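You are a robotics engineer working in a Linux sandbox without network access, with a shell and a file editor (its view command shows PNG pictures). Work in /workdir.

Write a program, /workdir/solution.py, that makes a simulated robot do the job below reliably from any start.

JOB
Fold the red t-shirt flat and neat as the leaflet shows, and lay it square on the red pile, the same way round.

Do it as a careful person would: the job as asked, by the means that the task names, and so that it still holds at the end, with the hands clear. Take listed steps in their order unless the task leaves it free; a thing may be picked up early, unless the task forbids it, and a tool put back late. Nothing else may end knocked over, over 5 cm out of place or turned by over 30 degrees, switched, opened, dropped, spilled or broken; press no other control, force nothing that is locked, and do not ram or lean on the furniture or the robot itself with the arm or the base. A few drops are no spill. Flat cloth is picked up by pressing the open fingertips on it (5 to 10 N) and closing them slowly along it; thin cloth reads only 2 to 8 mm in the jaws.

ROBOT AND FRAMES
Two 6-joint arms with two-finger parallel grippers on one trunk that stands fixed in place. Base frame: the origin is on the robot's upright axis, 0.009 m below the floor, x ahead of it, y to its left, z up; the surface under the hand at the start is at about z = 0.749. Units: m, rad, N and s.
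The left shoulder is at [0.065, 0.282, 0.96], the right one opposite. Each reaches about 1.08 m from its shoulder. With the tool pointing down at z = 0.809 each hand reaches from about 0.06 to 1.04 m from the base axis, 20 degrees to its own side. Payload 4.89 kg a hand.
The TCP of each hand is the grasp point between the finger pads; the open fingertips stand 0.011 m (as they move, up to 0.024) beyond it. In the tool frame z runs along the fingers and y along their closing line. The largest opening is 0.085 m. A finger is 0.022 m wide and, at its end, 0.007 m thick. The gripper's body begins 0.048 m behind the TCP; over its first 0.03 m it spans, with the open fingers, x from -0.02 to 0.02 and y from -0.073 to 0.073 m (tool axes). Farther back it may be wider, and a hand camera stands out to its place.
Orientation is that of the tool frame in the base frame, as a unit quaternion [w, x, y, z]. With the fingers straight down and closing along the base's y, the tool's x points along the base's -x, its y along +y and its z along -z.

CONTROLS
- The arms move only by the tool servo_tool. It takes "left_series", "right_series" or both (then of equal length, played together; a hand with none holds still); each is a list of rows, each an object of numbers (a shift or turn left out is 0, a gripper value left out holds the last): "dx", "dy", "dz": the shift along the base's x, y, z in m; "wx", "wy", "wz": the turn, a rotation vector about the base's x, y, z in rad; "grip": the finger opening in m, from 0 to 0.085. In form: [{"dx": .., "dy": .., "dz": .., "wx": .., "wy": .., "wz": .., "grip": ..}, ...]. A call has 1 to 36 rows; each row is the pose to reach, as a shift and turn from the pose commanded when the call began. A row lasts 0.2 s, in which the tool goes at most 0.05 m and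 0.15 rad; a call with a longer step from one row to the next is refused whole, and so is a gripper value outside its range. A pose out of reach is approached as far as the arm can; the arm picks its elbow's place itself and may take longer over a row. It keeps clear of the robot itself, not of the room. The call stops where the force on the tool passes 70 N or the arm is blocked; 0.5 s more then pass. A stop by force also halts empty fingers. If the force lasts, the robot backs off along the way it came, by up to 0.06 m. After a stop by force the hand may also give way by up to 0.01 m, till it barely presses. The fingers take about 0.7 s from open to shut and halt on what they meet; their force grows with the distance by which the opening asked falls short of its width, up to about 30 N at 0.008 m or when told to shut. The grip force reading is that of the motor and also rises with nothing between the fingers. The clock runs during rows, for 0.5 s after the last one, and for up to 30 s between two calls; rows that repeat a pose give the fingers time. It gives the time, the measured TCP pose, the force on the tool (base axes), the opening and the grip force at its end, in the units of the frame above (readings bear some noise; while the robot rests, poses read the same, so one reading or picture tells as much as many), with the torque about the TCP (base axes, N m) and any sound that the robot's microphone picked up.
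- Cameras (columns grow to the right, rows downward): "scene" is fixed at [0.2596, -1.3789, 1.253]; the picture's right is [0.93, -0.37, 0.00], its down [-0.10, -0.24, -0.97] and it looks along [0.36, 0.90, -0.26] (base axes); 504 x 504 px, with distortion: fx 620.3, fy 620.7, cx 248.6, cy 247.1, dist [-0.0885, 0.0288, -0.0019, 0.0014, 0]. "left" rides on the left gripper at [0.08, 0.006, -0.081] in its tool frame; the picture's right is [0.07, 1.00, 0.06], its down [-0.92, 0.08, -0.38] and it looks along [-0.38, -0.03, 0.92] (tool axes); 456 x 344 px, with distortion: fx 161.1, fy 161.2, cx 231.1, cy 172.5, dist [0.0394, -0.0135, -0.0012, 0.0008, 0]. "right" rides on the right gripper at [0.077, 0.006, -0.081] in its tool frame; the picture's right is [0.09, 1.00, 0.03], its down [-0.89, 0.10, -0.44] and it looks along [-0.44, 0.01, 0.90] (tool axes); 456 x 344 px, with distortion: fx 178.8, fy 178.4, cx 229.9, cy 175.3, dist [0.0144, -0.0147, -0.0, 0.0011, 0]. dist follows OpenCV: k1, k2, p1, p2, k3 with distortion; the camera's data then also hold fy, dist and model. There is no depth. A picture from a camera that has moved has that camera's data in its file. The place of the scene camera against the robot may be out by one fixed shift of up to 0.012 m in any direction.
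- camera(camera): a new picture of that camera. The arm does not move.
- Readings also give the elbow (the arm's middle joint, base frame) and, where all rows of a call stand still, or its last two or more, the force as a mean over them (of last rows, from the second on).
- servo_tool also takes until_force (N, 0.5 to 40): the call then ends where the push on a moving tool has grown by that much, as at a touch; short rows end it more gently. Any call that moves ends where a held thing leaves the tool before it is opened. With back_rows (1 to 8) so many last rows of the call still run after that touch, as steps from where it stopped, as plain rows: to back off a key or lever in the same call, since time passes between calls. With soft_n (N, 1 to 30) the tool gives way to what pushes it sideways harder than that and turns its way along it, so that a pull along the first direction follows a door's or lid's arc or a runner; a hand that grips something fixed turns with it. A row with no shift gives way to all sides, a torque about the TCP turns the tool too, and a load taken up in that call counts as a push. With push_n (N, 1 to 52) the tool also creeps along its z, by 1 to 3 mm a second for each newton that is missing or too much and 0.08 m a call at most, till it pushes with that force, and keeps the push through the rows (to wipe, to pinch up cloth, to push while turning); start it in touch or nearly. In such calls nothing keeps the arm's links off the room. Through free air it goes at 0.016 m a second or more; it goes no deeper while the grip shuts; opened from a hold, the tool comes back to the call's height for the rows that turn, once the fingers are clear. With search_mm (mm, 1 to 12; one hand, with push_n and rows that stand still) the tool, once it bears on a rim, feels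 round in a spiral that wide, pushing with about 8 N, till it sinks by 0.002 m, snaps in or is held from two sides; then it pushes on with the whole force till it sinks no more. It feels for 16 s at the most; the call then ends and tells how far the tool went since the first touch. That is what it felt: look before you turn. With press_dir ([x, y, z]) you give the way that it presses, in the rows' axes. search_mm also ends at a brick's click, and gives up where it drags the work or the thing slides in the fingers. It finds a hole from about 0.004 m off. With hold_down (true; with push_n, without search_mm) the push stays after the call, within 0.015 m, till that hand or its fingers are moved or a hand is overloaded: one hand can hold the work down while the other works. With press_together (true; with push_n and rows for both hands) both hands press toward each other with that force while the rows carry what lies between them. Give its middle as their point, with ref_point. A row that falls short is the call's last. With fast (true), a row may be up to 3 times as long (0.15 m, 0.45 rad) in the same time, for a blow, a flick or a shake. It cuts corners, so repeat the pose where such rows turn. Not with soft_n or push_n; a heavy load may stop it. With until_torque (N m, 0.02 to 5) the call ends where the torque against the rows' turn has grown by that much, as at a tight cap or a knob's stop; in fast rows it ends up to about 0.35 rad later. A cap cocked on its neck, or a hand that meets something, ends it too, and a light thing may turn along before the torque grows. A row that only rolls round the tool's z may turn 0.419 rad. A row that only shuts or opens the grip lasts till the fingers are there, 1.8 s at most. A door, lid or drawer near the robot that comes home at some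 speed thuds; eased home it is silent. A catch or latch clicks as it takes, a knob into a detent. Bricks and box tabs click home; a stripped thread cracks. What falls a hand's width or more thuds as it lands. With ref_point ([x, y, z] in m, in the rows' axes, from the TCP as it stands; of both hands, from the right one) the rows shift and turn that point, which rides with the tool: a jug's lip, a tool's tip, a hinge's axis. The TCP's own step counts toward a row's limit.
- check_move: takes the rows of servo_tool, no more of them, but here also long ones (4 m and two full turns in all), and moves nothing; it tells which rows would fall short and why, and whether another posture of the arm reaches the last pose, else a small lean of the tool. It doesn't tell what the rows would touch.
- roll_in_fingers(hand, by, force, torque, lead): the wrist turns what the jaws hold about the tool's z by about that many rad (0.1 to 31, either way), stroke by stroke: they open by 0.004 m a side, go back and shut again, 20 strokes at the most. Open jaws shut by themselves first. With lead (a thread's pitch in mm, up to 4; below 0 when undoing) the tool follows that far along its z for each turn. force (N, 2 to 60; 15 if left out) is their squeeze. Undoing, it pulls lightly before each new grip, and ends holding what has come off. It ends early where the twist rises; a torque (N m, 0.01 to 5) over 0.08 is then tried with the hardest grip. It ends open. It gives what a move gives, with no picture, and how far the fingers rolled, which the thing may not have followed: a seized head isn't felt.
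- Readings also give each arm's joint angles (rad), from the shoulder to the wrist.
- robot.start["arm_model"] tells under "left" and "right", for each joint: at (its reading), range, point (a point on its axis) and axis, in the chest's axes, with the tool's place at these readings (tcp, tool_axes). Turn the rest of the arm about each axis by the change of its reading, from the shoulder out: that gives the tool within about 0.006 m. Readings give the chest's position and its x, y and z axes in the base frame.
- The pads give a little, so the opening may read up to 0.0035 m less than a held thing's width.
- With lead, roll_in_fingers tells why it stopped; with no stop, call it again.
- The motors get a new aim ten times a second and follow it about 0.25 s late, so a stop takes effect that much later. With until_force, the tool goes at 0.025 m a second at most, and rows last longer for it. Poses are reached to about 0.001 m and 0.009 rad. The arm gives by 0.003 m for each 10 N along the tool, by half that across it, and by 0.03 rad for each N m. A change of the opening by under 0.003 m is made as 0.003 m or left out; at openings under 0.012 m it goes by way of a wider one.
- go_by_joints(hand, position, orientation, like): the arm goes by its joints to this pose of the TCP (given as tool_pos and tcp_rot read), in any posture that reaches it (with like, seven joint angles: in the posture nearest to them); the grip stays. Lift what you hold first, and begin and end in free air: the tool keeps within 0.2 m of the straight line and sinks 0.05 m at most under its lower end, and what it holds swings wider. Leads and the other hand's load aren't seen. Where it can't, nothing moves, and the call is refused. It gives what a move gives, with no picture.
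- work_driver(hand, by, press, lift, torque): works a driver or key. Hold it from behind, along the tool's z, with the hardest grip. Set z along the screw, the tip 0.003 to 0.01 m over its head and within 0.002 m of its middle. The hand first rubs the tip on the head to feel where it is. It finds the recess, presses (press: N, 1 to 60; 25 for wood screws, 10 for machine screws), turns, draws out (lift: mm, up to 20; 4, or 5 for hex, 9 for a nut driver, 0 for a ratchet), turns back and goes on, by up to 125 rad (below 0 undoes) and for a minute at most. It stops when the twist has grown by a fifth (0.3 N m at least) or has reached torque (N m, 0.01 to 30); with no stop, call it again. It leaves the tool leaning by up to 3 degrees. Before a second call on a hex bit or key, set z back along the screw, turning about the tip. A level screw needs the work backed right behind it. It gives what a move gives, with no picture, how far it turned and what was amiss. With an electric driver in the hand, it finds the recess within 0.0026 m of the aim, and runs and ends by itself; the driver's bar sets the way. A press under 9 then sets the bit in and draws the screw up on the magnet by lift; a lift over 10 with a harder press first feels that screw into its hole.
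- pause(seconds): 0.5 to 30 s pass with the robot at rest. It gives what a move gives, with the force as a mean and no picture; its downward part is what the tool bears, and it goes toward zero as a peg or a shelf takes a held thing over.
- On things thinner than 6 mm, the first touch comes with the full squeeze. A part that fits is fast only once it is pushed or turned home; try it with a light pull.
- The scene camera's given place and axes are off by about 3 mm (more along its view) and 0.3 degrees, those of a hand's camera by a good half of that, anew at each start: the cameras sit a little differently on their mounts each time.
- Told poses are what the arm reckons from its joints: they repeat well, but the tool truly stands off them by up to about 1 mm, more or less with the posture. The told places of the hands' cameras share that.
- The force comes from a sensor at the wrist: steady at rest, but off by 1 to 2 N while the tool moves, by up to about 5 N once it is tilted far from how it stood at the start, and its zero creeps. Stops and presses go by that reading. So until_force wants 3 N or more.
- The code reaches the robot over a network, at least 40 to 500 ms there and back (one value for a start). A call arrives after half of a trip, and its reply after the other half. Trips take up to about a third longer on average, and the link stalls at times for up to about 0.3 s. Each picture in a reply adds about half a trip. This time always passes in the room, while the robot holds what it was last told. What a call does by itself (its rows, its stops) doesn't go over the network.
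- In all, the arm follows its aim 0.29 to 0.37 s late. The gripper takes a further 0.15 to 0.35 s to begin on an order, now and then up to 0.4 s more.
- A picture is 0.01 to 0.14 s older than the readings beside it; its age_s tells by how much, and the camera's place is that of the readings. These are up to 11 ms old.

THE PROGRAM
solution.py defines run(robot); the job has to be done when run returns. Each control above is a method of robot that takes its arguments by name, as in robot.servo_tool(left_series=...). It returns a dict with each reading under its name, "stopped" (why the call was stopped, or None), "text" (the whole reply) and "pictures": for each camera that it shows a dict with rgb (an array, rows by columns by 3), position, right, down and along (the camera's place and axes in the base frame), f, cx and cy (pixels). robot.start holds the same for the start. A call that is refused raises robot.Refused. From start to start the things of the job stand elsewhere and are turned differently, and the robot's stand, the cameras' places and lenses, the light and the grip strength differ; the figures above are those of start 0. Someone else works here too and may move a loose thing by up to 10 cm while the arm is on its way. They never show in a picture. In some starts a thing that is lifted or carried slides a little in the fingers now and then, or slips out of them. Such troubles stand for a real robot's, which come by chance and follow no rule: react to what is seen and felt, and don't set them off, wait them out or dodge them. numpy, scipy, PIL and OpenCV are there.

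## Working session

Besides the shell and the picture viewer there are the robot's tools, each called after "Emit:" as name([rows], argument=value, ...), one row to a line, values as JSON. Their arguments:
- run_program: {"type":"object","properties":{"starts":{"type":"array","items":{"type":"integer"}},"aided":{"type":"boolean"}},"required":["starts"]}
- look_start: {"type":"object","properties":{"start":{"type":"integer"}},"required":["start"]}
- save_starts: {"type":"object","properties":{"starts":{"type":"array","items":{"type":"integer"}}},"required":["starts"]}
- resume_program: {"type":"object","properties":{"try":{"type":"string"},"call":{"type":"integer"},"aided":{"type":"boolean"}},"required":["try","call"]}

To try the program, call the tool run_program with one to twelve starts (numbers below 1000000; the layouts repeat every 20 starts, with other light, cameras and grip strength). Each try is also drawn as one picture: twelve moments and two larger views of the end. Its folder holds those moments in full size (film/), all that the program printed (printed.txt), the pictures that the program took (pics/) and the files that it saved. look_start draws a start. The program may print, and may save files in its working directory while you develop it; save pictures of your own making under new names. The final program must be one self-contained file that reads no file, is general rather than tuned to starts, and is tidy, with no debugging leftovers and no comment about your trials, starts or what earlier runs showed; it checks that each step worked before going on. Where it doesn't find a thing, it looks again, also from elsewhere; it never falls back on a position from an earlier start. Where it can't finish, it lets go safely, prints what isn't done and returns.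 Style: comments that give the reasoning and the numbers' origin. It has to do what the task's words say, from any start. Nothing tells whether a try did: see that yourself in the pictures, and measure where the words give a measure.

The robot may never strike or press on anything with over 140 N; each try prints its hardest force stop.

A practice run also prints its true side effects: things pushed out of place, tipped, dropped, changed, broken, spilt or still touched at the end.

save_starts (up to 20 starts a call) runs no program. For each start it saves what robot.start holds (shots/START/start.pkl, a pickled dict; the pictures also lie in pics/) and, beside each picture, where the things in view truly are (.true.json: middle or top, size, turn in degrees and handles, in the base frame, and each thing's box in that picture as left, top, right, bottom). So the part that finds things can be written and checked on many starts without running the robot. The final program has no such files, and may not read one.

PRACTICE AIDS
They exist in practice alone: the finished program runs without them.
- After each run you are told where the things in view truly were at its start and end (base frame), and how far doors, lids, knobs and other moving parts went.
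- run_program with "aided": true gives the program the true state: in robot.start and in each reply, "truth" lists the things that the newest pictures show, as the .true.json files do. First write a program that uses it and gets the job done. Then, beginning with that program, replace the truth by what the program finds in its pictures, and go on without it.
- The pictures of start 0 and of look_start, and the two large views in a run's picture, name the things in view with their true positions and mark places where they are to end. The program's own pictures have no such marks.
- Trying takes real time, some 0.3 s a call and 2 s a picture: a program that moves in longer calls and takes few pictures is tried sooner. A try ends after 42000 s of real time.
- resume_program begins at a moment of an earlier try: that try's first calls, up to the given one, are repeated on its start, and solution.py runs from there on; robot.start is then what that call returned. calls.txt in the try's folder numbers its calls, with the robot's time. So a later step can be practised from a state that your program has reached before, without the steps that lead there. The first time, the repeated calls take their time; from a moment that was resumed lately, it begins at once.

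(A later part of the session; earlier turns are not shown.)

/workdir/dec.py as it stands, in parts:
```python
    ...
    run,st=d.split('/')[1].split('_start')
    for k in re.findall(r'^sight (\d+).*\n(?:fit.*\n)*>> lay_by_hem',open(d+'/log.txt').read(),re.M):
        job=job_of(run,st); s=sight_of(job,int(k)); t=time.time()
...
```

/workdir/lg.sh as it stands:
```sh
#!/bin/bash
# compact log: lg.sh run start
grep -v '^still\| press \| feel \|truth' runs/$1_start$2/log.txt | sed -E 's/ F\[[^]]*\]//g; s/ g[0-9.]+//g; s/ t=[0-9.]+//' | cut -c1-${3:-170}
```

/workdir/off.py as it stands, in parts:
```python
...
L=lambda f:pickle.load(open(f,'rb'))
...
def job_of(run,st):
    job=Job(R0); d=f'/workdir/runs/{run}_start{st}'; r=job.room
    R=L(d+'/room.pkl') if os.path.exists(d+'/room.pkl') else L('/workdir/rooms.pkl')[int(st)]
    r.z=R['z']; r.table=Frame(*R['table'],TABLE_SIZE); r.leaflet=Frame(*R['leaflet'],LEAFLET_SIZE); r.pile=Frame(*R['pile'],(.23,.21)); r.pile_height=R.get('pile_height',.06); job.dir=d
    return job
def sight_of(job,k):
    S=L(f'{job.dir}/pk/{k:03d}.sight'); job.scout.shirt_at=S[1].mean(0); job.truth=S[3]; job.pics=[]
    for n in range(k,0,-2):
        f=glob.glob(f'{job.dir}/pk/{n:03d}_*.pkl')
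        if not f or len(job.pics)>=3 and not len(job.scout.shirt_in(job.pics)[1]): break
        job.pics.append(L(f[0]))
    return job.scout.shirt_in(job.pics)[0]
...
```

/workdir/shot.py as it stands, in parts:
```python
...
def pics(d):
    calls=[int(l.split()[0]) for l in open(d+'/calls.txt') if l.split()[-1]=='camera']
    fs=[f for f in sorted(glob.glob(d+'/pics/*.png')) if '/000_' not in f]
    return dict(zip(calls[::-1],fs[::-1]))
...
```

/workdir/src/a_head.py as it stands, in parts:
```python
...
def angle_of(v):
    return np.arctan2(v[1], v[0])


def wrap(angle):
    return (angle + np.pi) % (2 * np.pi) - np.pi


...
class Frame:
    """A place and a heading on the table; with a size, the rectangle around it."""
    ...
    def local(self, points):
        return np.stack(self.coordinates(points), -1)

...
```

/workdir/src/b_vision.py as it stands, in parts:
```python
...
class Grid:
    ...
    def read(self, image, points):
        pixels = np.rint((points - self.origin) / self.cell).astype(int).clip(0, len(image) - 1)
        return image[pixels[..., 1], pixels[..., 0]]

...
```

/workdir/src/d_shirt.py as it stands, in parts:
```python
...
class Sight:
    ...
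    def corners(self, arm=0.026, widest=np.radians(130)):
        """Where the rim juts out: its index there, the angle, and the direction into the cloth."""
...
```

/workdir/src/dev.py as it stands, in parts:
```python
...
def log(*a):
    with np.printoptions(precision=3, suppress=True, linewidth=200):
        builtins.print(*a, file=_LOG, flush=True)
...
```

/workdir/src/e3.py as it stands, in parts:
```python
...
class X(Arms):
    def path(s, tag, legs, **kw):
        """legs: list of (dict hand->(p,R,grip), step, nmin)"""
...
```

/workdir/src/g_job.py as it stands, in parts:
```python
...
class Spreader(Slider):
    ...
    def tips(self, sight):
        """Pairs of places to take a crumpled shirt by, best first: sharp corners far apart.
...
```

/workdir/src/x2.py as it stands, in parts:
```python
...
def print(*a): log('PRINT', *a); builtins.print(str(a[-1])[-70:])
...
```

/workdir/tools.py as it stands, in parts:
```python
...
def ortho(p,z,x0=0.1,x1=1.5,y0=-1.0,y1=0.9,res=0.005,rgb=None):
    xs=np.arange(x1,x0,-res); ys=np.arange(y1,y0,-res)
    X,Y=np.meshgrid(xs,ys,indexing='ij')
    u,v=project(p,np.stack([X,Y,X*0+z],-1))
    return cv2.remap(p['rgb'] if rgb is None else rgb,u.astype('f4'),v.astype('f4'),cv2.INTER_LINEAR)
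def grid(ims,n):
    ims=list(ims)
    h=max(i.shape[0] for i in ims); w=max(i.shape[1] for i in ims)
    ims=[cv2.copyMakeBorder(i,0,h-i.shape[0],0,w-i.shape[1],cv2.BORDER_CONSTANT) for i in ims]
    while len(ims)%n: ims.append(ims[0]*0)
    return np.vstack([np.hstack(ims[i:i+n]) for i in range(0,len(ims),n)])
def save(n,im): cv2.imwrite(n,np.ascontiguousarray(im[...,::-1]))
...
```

View /workdir/v/a.png

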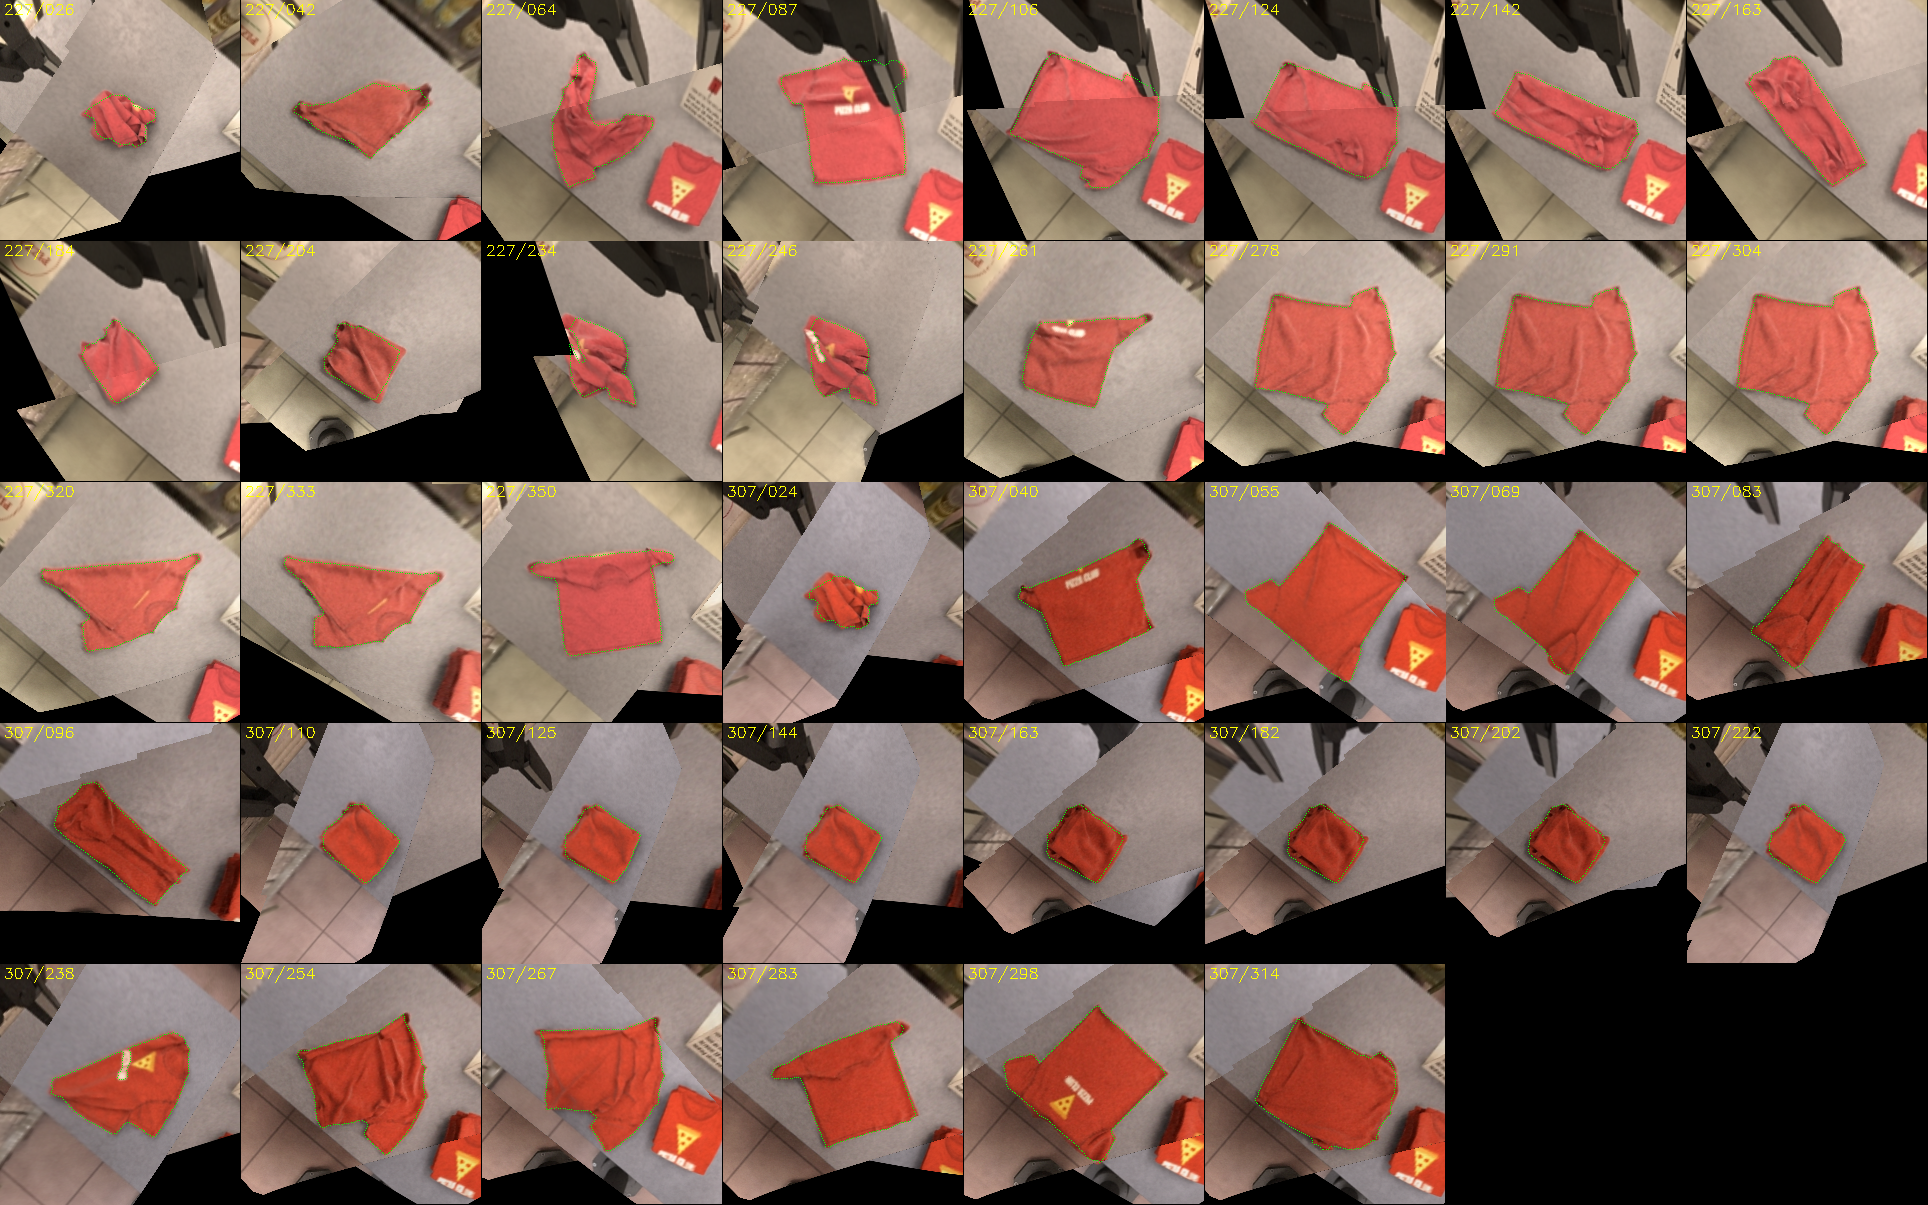

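```bash
cd /workdir && ./lg.sh 049 307 150 | sed -n 14,75p | grep -v '^pile'; sed -n 213,220p runs/049_start227/calls.txt | cut -c1-400; sed -n 277,281p runs/049_start227/calls.txt | cut -c1-400; python3 sights.py 8 0.42 0.0035 'runs/049_start627/pk/*.sight' 'runs/049_start207/pk/*.sight'
```

```text
#49 [1750 +2.2] let_go l:[0.939 -0.085 0.888] w0.03 r:[0.812 -0.354 0.909] w0.0297 
sight 55 [ 0.739 -0.118] 0.1543
fit [0.486 0.527] 0.012 [ 0.72  -0.109] 144.6
fit [0.486 0.367] 0.074 [ 0.678 -0.17 ] 144.5
fit [0.486 0.367] 0.073 [ 0.763 -0.051] 143.9
>> fold_side cpu=69
#61 [1955 +2.9] pinch l:[0.483 -0.176 0.772] w0.0048 r:[0.818 -0.356 0.771] w0.0028 
#62 [2100 +3.3] fold l:[0.589 -0.015 0.78] w0.0031 r:[0.874 -0.256 0.781] w0.0028 
#63 [2181 +2.4] let_go l:[0.603 0.006 0.897] w0.03 r:[0.873 -0.236 0.901] w0.03 
sight 69 [ 0.761 -0.086] 0.1217
fit [0.486 0.527] 0.084 [ 0.763 -0.051] 144.2
fit [0.486 0.367] 0.008 [ 0.717 -0.114] 144.3
fit [0.486 0.367] 0.05 [ 0.763 -0.05 ] 143.4
>> fold_side cpu=70
#75 [2349 +2.7] pinch l:[0.762 0.151 0.77] w0.0025 r:[0.968 -0.123 0.772] w0.0036 
#76 [2517 +3.9] fold l:[0.583 -0.085 0.78] w0.0028 r:[0.912 -0.213 0.778] w0.0036 
#77 [2592 +4.1] let_go l:[0.567 -0.105 0.897] w0.0297 r:[0.896 -0.234 0.896] w0.0297 
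sight 83 [ 0.73 -0.13] 0.0792
fit [0.486 0.367] 0.092 [ 0.713 -0.113] 145.4
fit [0.486 0.367] 0.093 [ 0.701 -0.086] 162.7
fit [0.486 0.207] 0.014 [ 0.71  -0.117] 144.3
>> fold_hem cpu=71
>> bring_within_reach cpu=71
#90 [2961 +4.3] slide l:[0.895 0.106 0.76] w0.0851 r:[0.679 -0.078 0.761] w0.0851 
slide [ 0.71  -0.117] 144.0 [0.762 0.016] 48.0
sight 96 [0.764 0.01 ] 0.0889
fit [0.486 0.367] 0.09 [0.703 0.062] 49.2
fit [0.486 0.367] 0.086 [0.761 0.01 ] 48.5
fit [0.486 0.207] 0.014 [0.762 0.008] 49.1
>> fold_hem cpu=79
#102 [3073 +2.7] pinch l:[0.575 -0.116 0.772] w0.0025 r:[0.671 -0.204 0.773] w0.0025 
#103 [3138 +5.5] fold l:[0.87 0.228 0.793] w0.002 r:[0.944 0.127 0.79] w0.0025 
#104 [3167 +2.3] let_go l:[0.878 0.247 0.912] w0.03 r:[0.917 0.112 0.902] w0.0305 
sight 110 [0.839 0.097] 0.0454
fit [0.236 0.207] 0.019 [0.756 0.002] 48.6
>> put_on_pile cpu=80
>> bring_within_reach cpu=80
#119 [3398 +2.3] slide l:[0.802 0.018 0.764] w0.0851 
slide [0.756 0.002] 49.0 [ 0.741 -0.092] 61.0
sight 125 [0.802 0.022] 0.0456
fit [0.236 0.207] 0.019 [ 0.737 -0.087] 58.7
>> put_on_pile cpu=141
>> bring_within_reach cpu=141
toe 9.5 [[33, 60, 59, 57, 53, 48, 48, 48, 48, 57, 53], [-10, -18, -19, -12, -5, 17, 27, 30, 25, 22, 22]]
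#133 [3597 +2.7] pinch l:[0.819 -0.087 0.778] w0.0076 r:[0.68 -0.013 0.775] w0.0048 
PRINT Trying again: a hand has missed some layers of the crease
>> put_down cpu=160
#138 [3706 +6.9] let_go l:[0.808 -0.09 0.897] w0.03 r:[0.653 -0.009 0.89] w0.0297 
sight 144 [0.808 0.026] 0.0452
fit [0.236 0.207] 0.02 [ 0.744 -0.08 ] 58.7
>> put_on_pile cpu=161
>> bring_within_reach cpu=161
toe 10.0 [[33, 52, 42, 49, 47, 47, 47, 47, 47, 56, 52], [-9, -18, -19, -12, -5, 17, 27, 30, 25, 22, 22]]
#152 [3854 +2.7] pinch l:[0.822 -0.086 0.778] w0.0056 r:[0.687 -0.008 0.775] w0.0048 
PRINT Trying again: a hand has missed some layers of the crease
>> put_down cpu=183
#157 [4010 +7.5] let_go l:[0.811 -0.089 0.897] w0.0305 r:[0.662 -0.003 0.89] w0.03 
sight 163 [0.813 0.034] 0.0451
fit [0.236 0.207] 0.02 [ 0.746 -0.071] 57.2
213 577.5 s camera
214 583.1 s servo_tool
215 585.9 s servo_tool
216 587.0 s pause
217 594.1 s servo_tool
218 594.2 s camera
219 594.3 s camera
220 594.5 s camera
277 737.1 s servo_tool
278 737.2 s camera
279 760.5 s servo_tool
280 760.5 s camera
281 760.7 s camera
```

View /workdir/v/a.png

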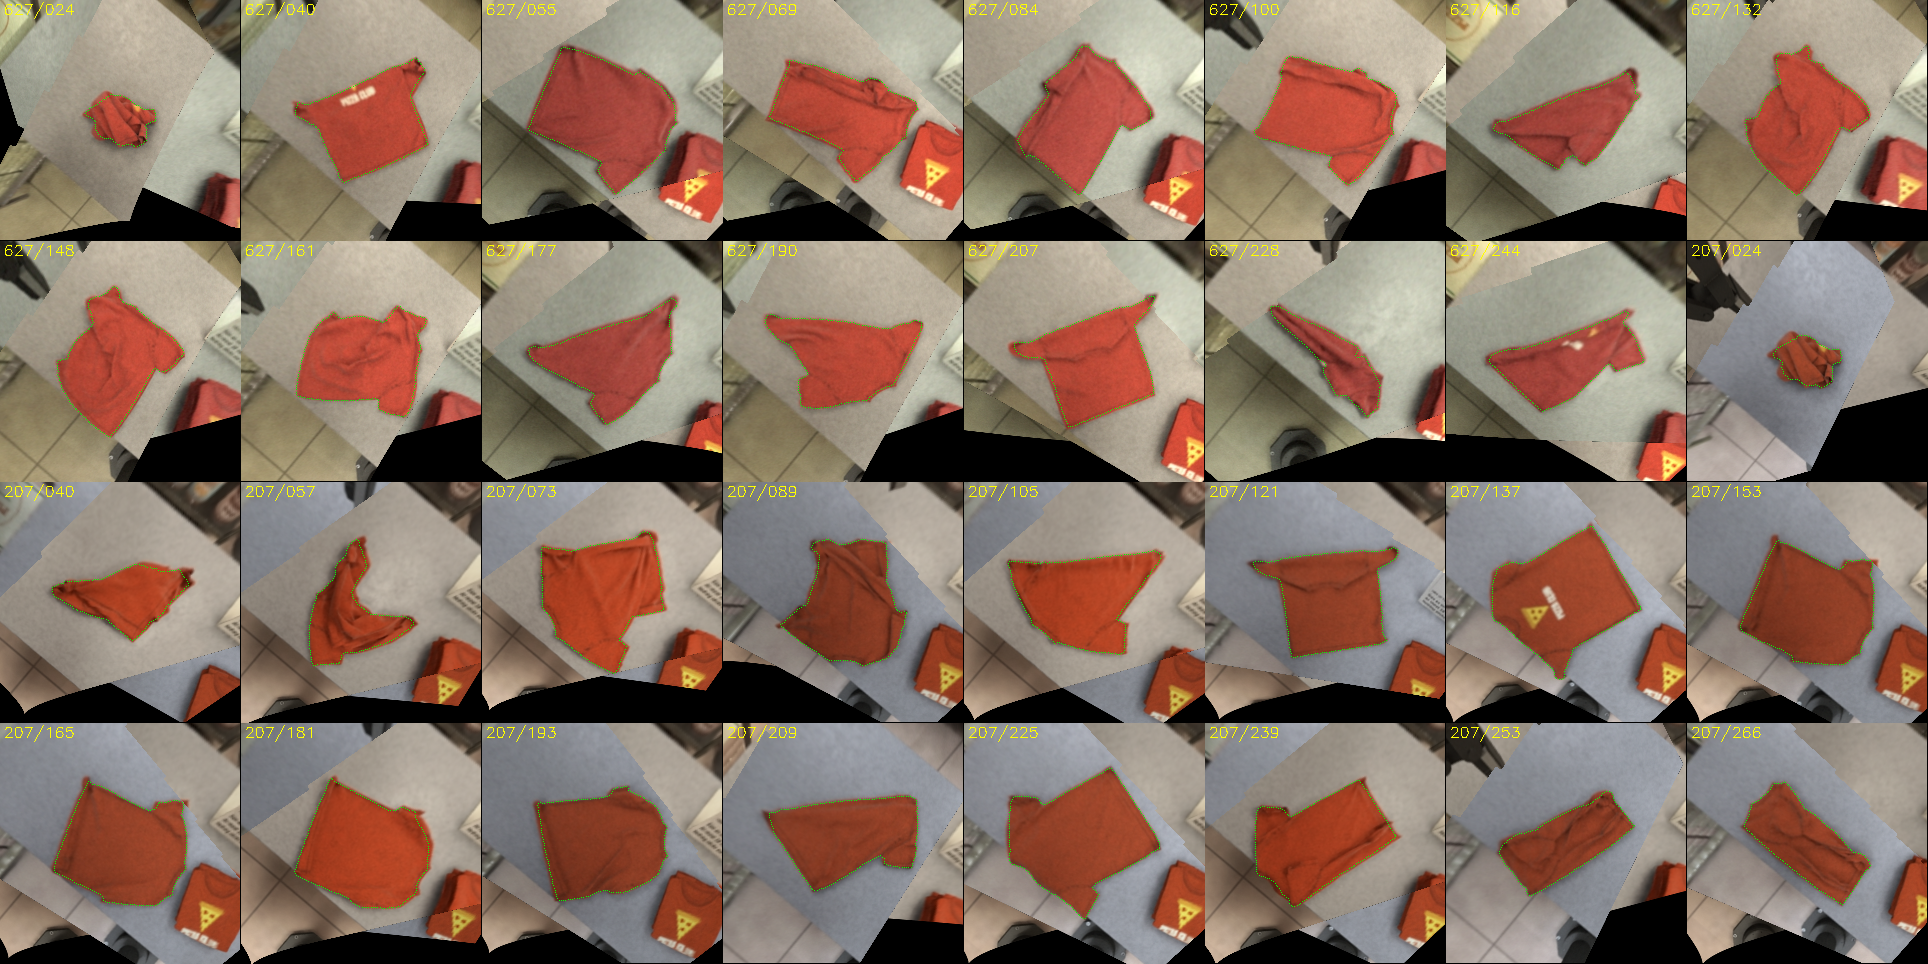

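```bash
cd /workdir && python3 sights.py 8 0.42 0.0035 'runs/049_start638/pk/*.sight' 'runs/049_start415/pk/*.sight' && cp v/a.png v/b.png && python3 sights.py 9 0.42 0.004 'runs/049_start615/pk/*.sight' 'runs/049_start219/pk/*.sight' 'runs/049_start507/pk/*.sight'
```

```text
(no output)
```

View /workdir/v/b.png

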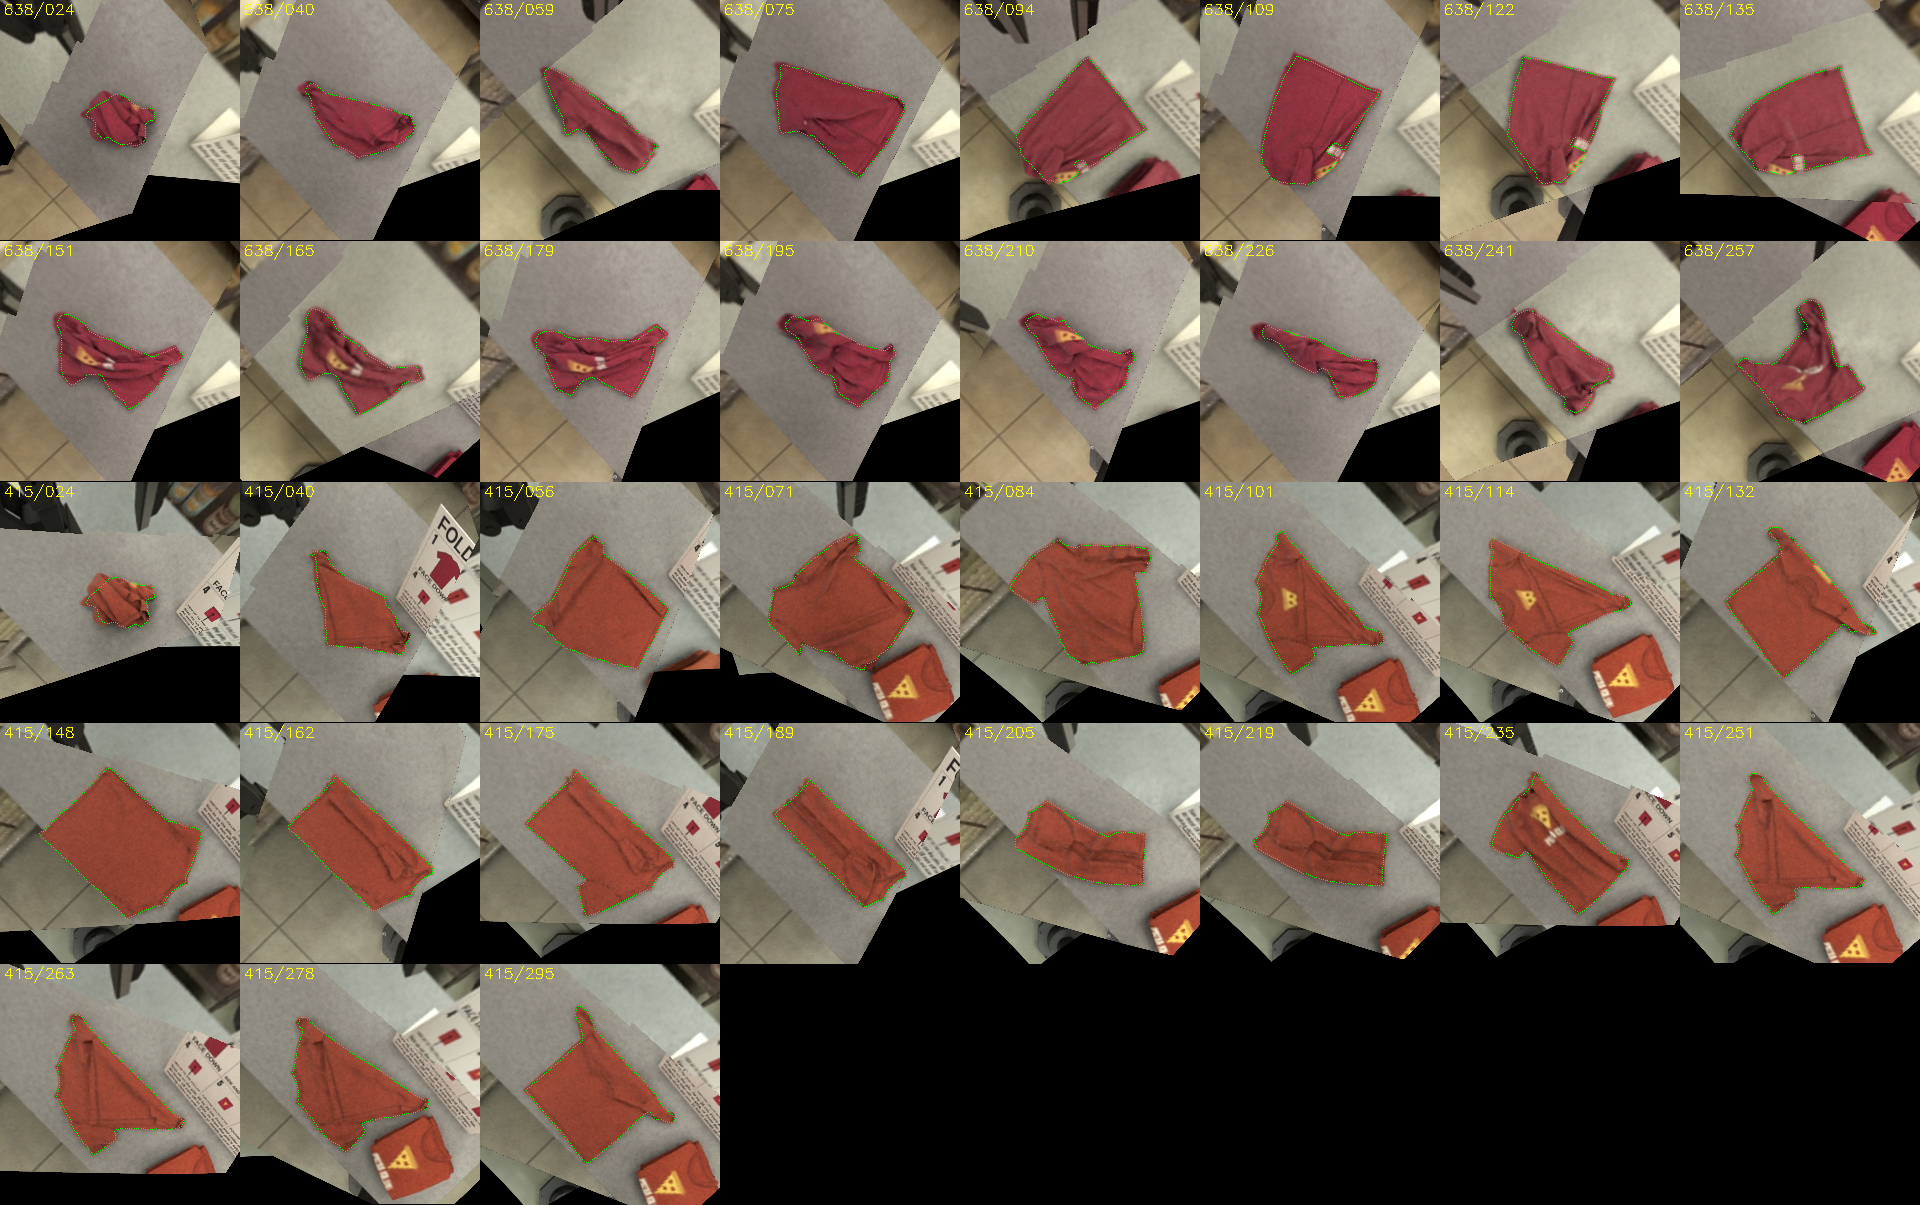

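View /workdir/v/a.png

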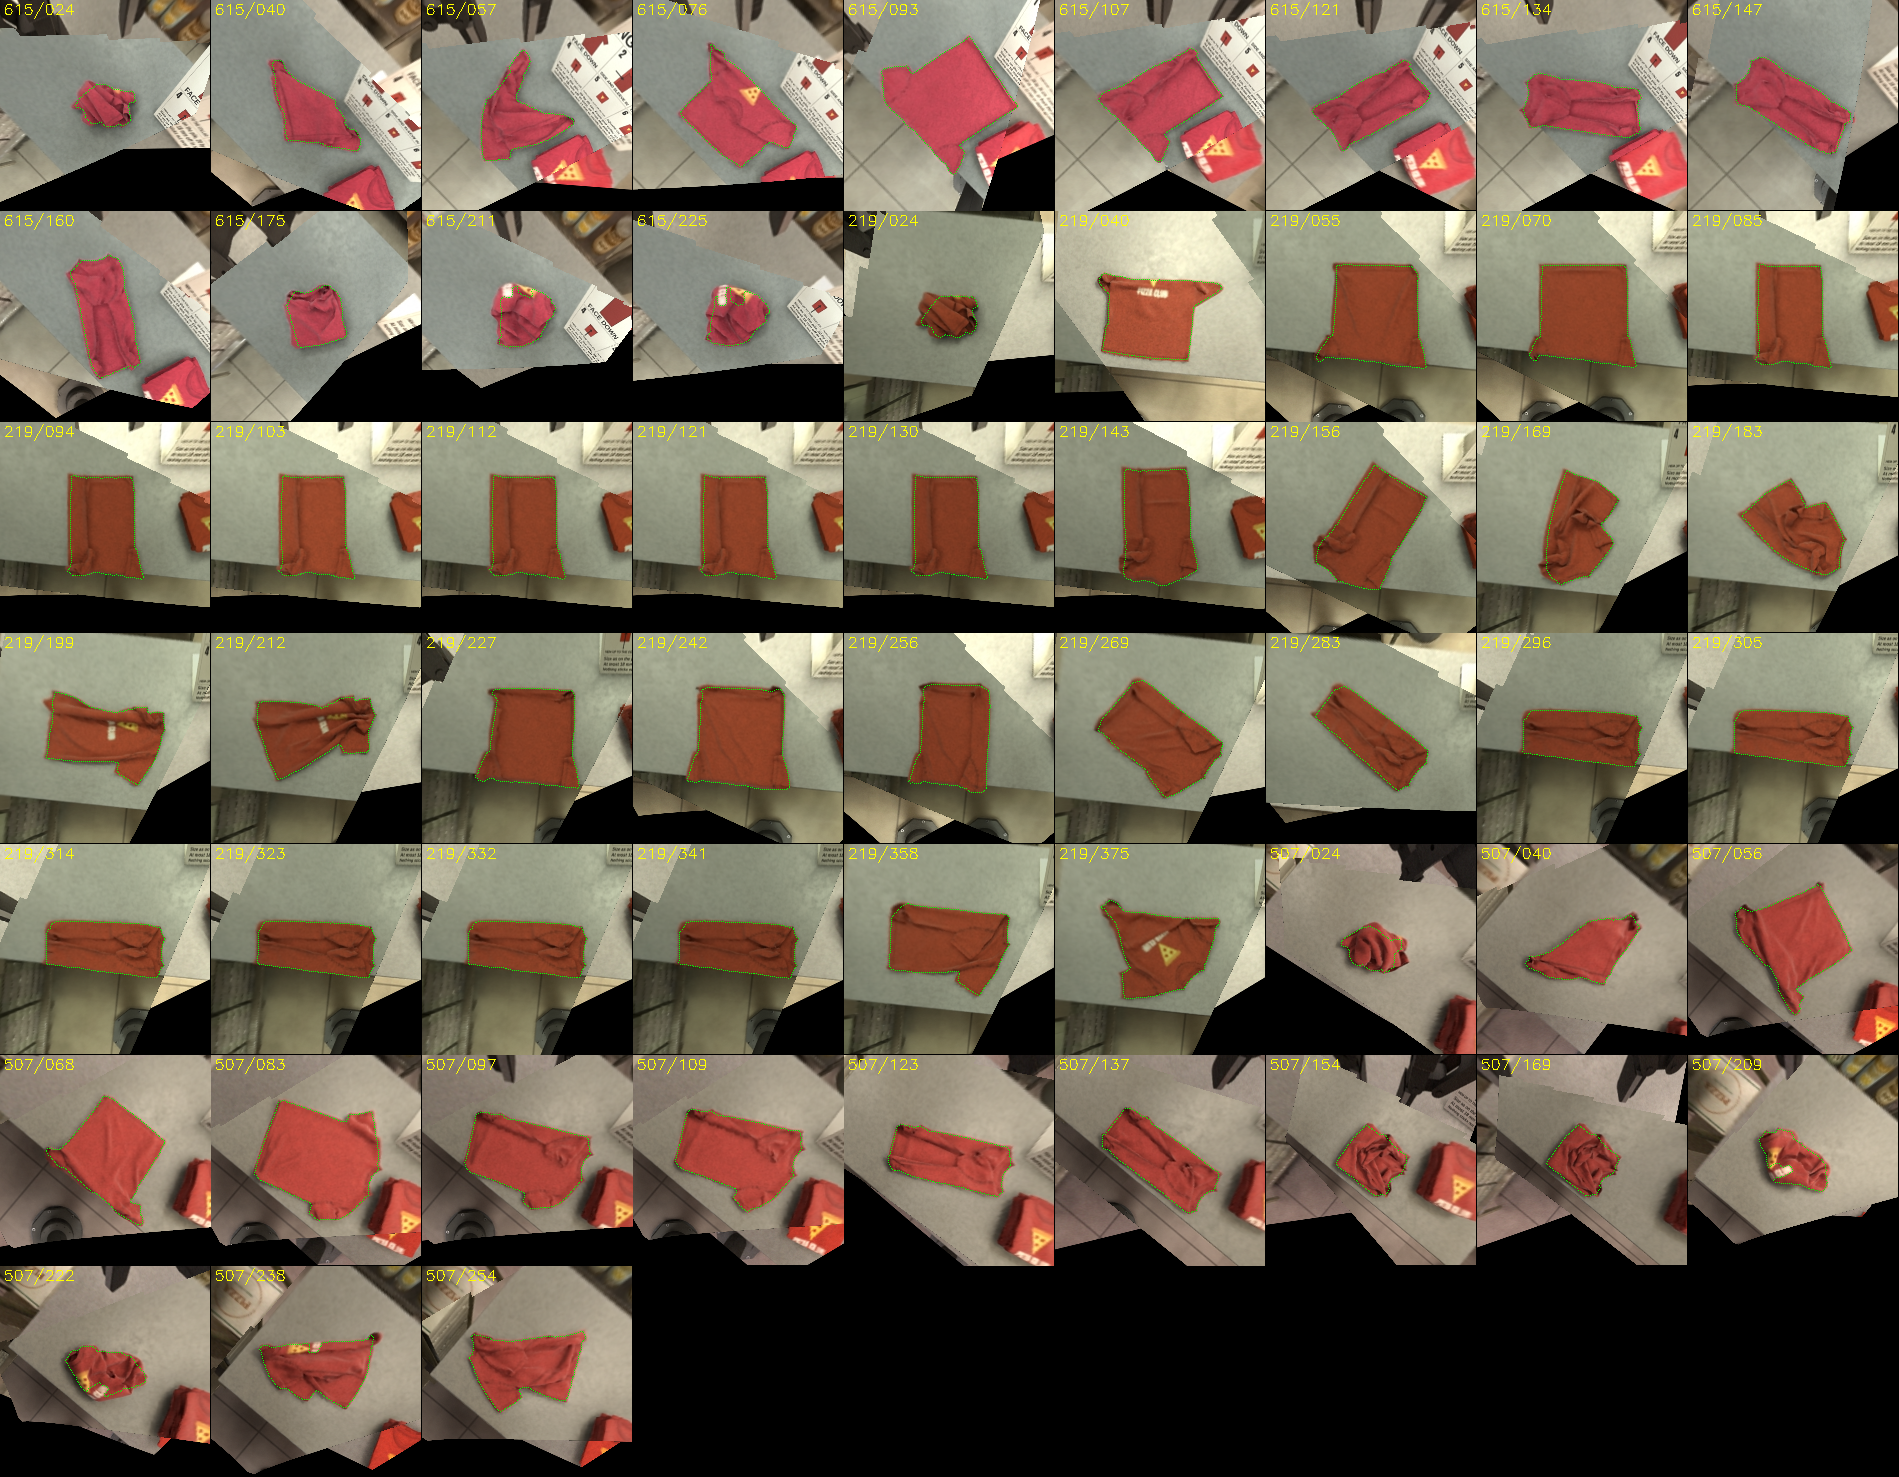

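```bash
cd /workdir && cat > t18.py <<'EOF'
from off import *
import re
ims=[]
runs=[('049',s) for s in (227,307,627,207,18,638,415,615,219,507,640,642)]+[('048',s) for s in (620,622,623,624,625,626,628,629,632)]
for run,st in runs:
    job=job_of(run,st); ks=sorted(int(os.path.basename(f)[:3]) for f in glob.glob(job.dir+'/pk/*.sight')); s=sight_of(job,ks[0]); pics=job.pics
    a2=cv2.contourArea(L(f'{job.dir}/pk/{ks[1]:03d}.sight')[1].astype('f4'))
    line=[l for l in open(job.dir+'/log.txt') if '] pinch' in l][0]; P=[np.array(m.split(),float) for m in re.findall(r'[lr]:\[([^]]*)\]',line)]; W=re.findall(r' w([0-9.]+)',line)
    pl=[l for l in open(job.dir+'/log.txt') if '] press' in l][0]; Q=[np.array(m.split(),float) for m in re.findall(r'[lr]:\[([^]]*)\]',pl)]
    c=s.centre; half=.15; res=.0011; A=dict(x0=c[0]-half,x1=c[0]+half,y0=c[1]-half,y1=c[1]+half,res=res)
    im=tools.ortho(pics[0],job.room.z+.005,**A); px=lambda q:np.stack([(A['y1']-np.array(q)[...,1])/res,(A['x1']-np.array(q)[...,0])/res],-1).round().astype(int)
    for q in px(s.rim[::2]): cv2.circle(im,tuple(q),0,(0,255,0))
    spots,inw=job.spreader.tips(s)[0]
    for p,i in zip(spots,inw): cv2.line(im,tuple(px(p)),tuple(px(p-.044*i)),(255,255,255),1)
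    for p,q in zip(P,Q): cv2.circle(im,tuple(px(p)),3,(0,0,255),-1); cv2.line(im,tuple(px(p)),tuple(px(2*q-p)),(0,0,255),1)
    cv2.putText(im,f'{st} -> {a2:.3f} {W}',(3,14),0,.45,(255,255,0),1); ims.append(im)
tools.save('v/a.png',tools.grid(ims,7))
EOF
python3 t18.py
```

```text
(no output)
```

View /workdir/v/a.png

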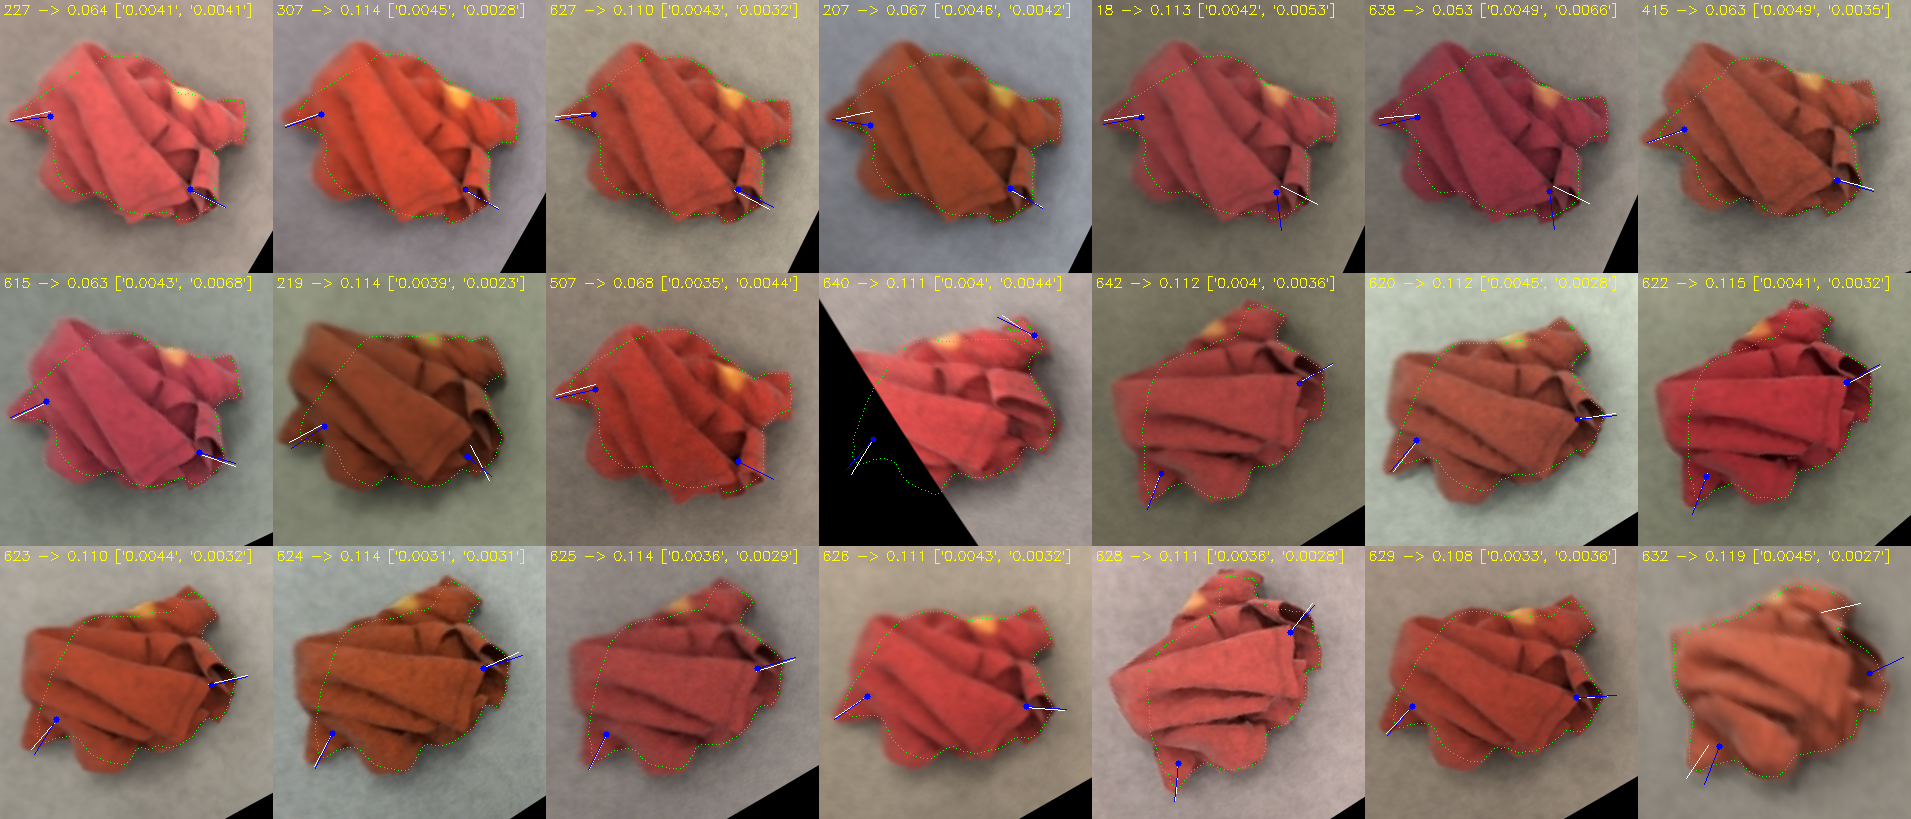

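```bash
cd /workdir && ls runs/049_start227 && ls shots/620 shots/620/pics && cat > t18.py <<'EOF'
from off import *
import re,json
runs=[('049',s) for s in (227,307,627,207,18,638,415,615,219,507)]+[('048',s) for s in (620,622,623,624,625,626,628,629,632,638)]+[(f.split('/')[1][:3],f.split('start')[1]) for f in sorted(glob.glob('runs/04[12]_*'))]
for run,st in runs:
    T=[t for f in glob.glob(f'shots/{st}/pics/*.true.json') for t in (lambda j: j if isinstance(j,list) else j.get('things',j))(json.load(open(f))) if t['name']=='red t-shirt']
    if not T: continue
    c=np.array(T[0]['own_corners'])[:,:2]; F=Frame(c[2],angle_of(c[3]-c[2]))
    job=job_of(run,st); ks=sorted(int(os.path.basename(f)[:3]) for f in glob.glob(job.dir+'/pk/*.sight')); s=sight_of(job,ks[0])
    a2=cv2.contourArea(L(f'{job.dir}/pk/{ks[1]:03d}.sight')[1].astype('f4'))
    line=[l for l in open(job.dir+'/log.txt') if '] pinch' in l][0]; P=[np.array(m.split(),float) for m in re.findall(r'[lr]:\[([^]]*)\]',line)]; W=re.findall(r' w([0-9.]+)',line)
    spots,inw=job.spreader.tips(s)[0]; k=np.argmin(F.local(spots)[:,0]); j=np.argmin([F.local(p[:2])[0] for p in P])
    ang=[[a for q,a,i in s.corners(widest=np.radians(148)) if np.allclose(i,w)][0] for w in inw]
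    print(run,st,'OK ' if a2>.1 else 'BAD','tcp',(F.local(P[j][:2])*1e3).round(),'spot',(F.local(spots[k])*1e3).round(),'dir',round(np.degrees(wrap(angle_of(inw[k])-F.angle))),'ang',round(np.degrees(ang[k])),round(np.degrees(ang[1-k])),W[j],'z',round((P[j][2]-job.room.z)*1e3))
EOF
python3 t18.py
```

```text
calls.txt
film
film.png
log.txt
pics
pk
printed.txt
room.pkl
solution.pyls: cannot access 'shots/620': No such file or directory
ls: cannot access 'shots/620/pics': No such file or directory
```

```bash
cd /workdir && ls shots | tr '\n' ' ' | cut -c1-900; ls shots/227 shots/227/pics; python3 -c "
import pickle; T=pickle.load(open('truths.pkl','rb')); print(type(T),len(T)); k=list(T)[:1]; print(sorted(T)); print(str(T[k[0]])[:700])"
```

```text
0 1 10 1019 102 11 12 13 14 15 16 17 18 19 2 200 201 202 203 204 205 206 207 208 209 210 211 212 213 214 215 216 217 218 219 22 220 221 222 223 224 225 226 227 228 229 230 231 232 233 234 235 236 237 238 239 240 241 242 243 244 245 246 247 248 249 250 251 252 253 254 255 256 257 258 259 27 3 300 301 302 303 304 305 306 307 308 309 310 311 312 313 314 315 316 317 318 319 38 39 4 42 5 500 500003 501 502 503 504 505 506 507 508 509 510 511 512 513 514 515 516 517 518 519 520 521 522 523 524 525 526 527 528 529 530 531 532 533 534 535 536 537 538 539 540 541 542 543 544 545 546 547 548 549 550 551 552 553 554 555 556 557 558 559 6 62 7 8 82 9 
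shots/227:
pics
start.pkl

shots/227/pics:
000_left.json
000_left.png
000_left.true.json
000_right.json
000_right.png
000_right.true.json
000_scene.json
000_scene.png
000_scene.true.json
<class 'dict'> 90
[0, 1, 2, 3, 4, 5, 6, 7, 8, 9, 10, 11, 12, 13, 14, 15, 16, 17, 18, 19, 22, 27, 38, 39, 42, 62, 82, 102, 200, 201, 202, 203, 204, 205, 206, 207, 208, 209, 210, 211, 212, 213, 214, 215, 216, 217, 218, 219, 220, 221, 222, 223, 224, 225, 226, 227, 228, 229, 230, 231, 232, 233, 234, 235, 236, 237, 238, 239, 240, 241, 242, 243, 244, 245, 246, 247, 248, 249, 250, 251, 252, 253, 254, 255, 256, 257, 258, 259, 1019, 500003]
{'red t-shirt': [{'name': 'red t-shirt', 'centre': [0.692, 0.063, 0.779], 'corners': [[0.625, 0.178, 0.764], [0.657, -0.037, 0.762], [0.793, 0.0, 0.755], [0.717, 0.16, 0.758]], 'top_z': 0.837, 'own_corners': [[0.622, 0.102, 0.75], [0.674, 0.038, 0.753], [0.66, -0.017, 0.75], [0.66, 0.163, 0.75]], 'lies_open': 0.18, 'neck': [0.782, 0.015, 0.758], 'box': [158, 254, 244, 305]}, {'name': 'red t-shirt', 'centre': [0.692, 0.063, 0.779], 'corners': [[0.625, 0.178, 0.764], [0.657, -0.037, 0.762], [0.793, 0.0, 0.755], [0.717, 0.16, 0.758]], 'top_z': 0.837, 'own_corners': [[0.622, 0.102, 0.75], [0.674, 0.038, 0.753], [0.66, -0.017, 0.75], [0.66, 0.163, 0.75]], 'lies_open': 0.18, 'neck': [0.782, 0.015,
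```

```bash
cd /workdir && python3 - <<'EOF'
s=open('t18.py').read()
a=s.index('    T=[t'); b=s.index('    job=job_of')
s=s[:a]+'''    C={227:(.837,-.111,.945,.033),207:(.843,-.181,.952,-.037),18:(.839,-.115,.945,.031),415:(.86,-.049,.939,.112),219:(.932,-.037,.975,.138),507:(.779,-.258,.887,-.114),642:(.557,-.034,.489,.133)}
    C.update({307:C[227],627:C[227],638:C[18],615:C[415]})
    T=L('truths.pkl').get(int(st),{}).get('red t-shirt')
    if T: c=np.array(T[0]['own_corners'])[2:,:2]
    elif int(st) in C: c=np.reshape(C[int(st)],(2,2))
    else: continue
    F=Frame(c[0],angle_of(c[1]-c[0]))
'''+s[b:]
s=s.replace("219,507)]","219,507,642)]").replace("runs/04[12]_*","runs/0[34][0-9]_*").replace("    job=job_of(run,st); ks=","    if run in('049','048') and isinstance(st,str) or len(glob.glob(f'runs/{run}_start{st}/pk/*.sight'))<2: continue\n    job=job_of(run,st); ks=")
open('t18.py','w').write(s)
EOF
python3 t18.py
```

```text
Traceback (most recent call last):
  File "<stdin>", line 2, in <module>
ValueError: substring not found
```

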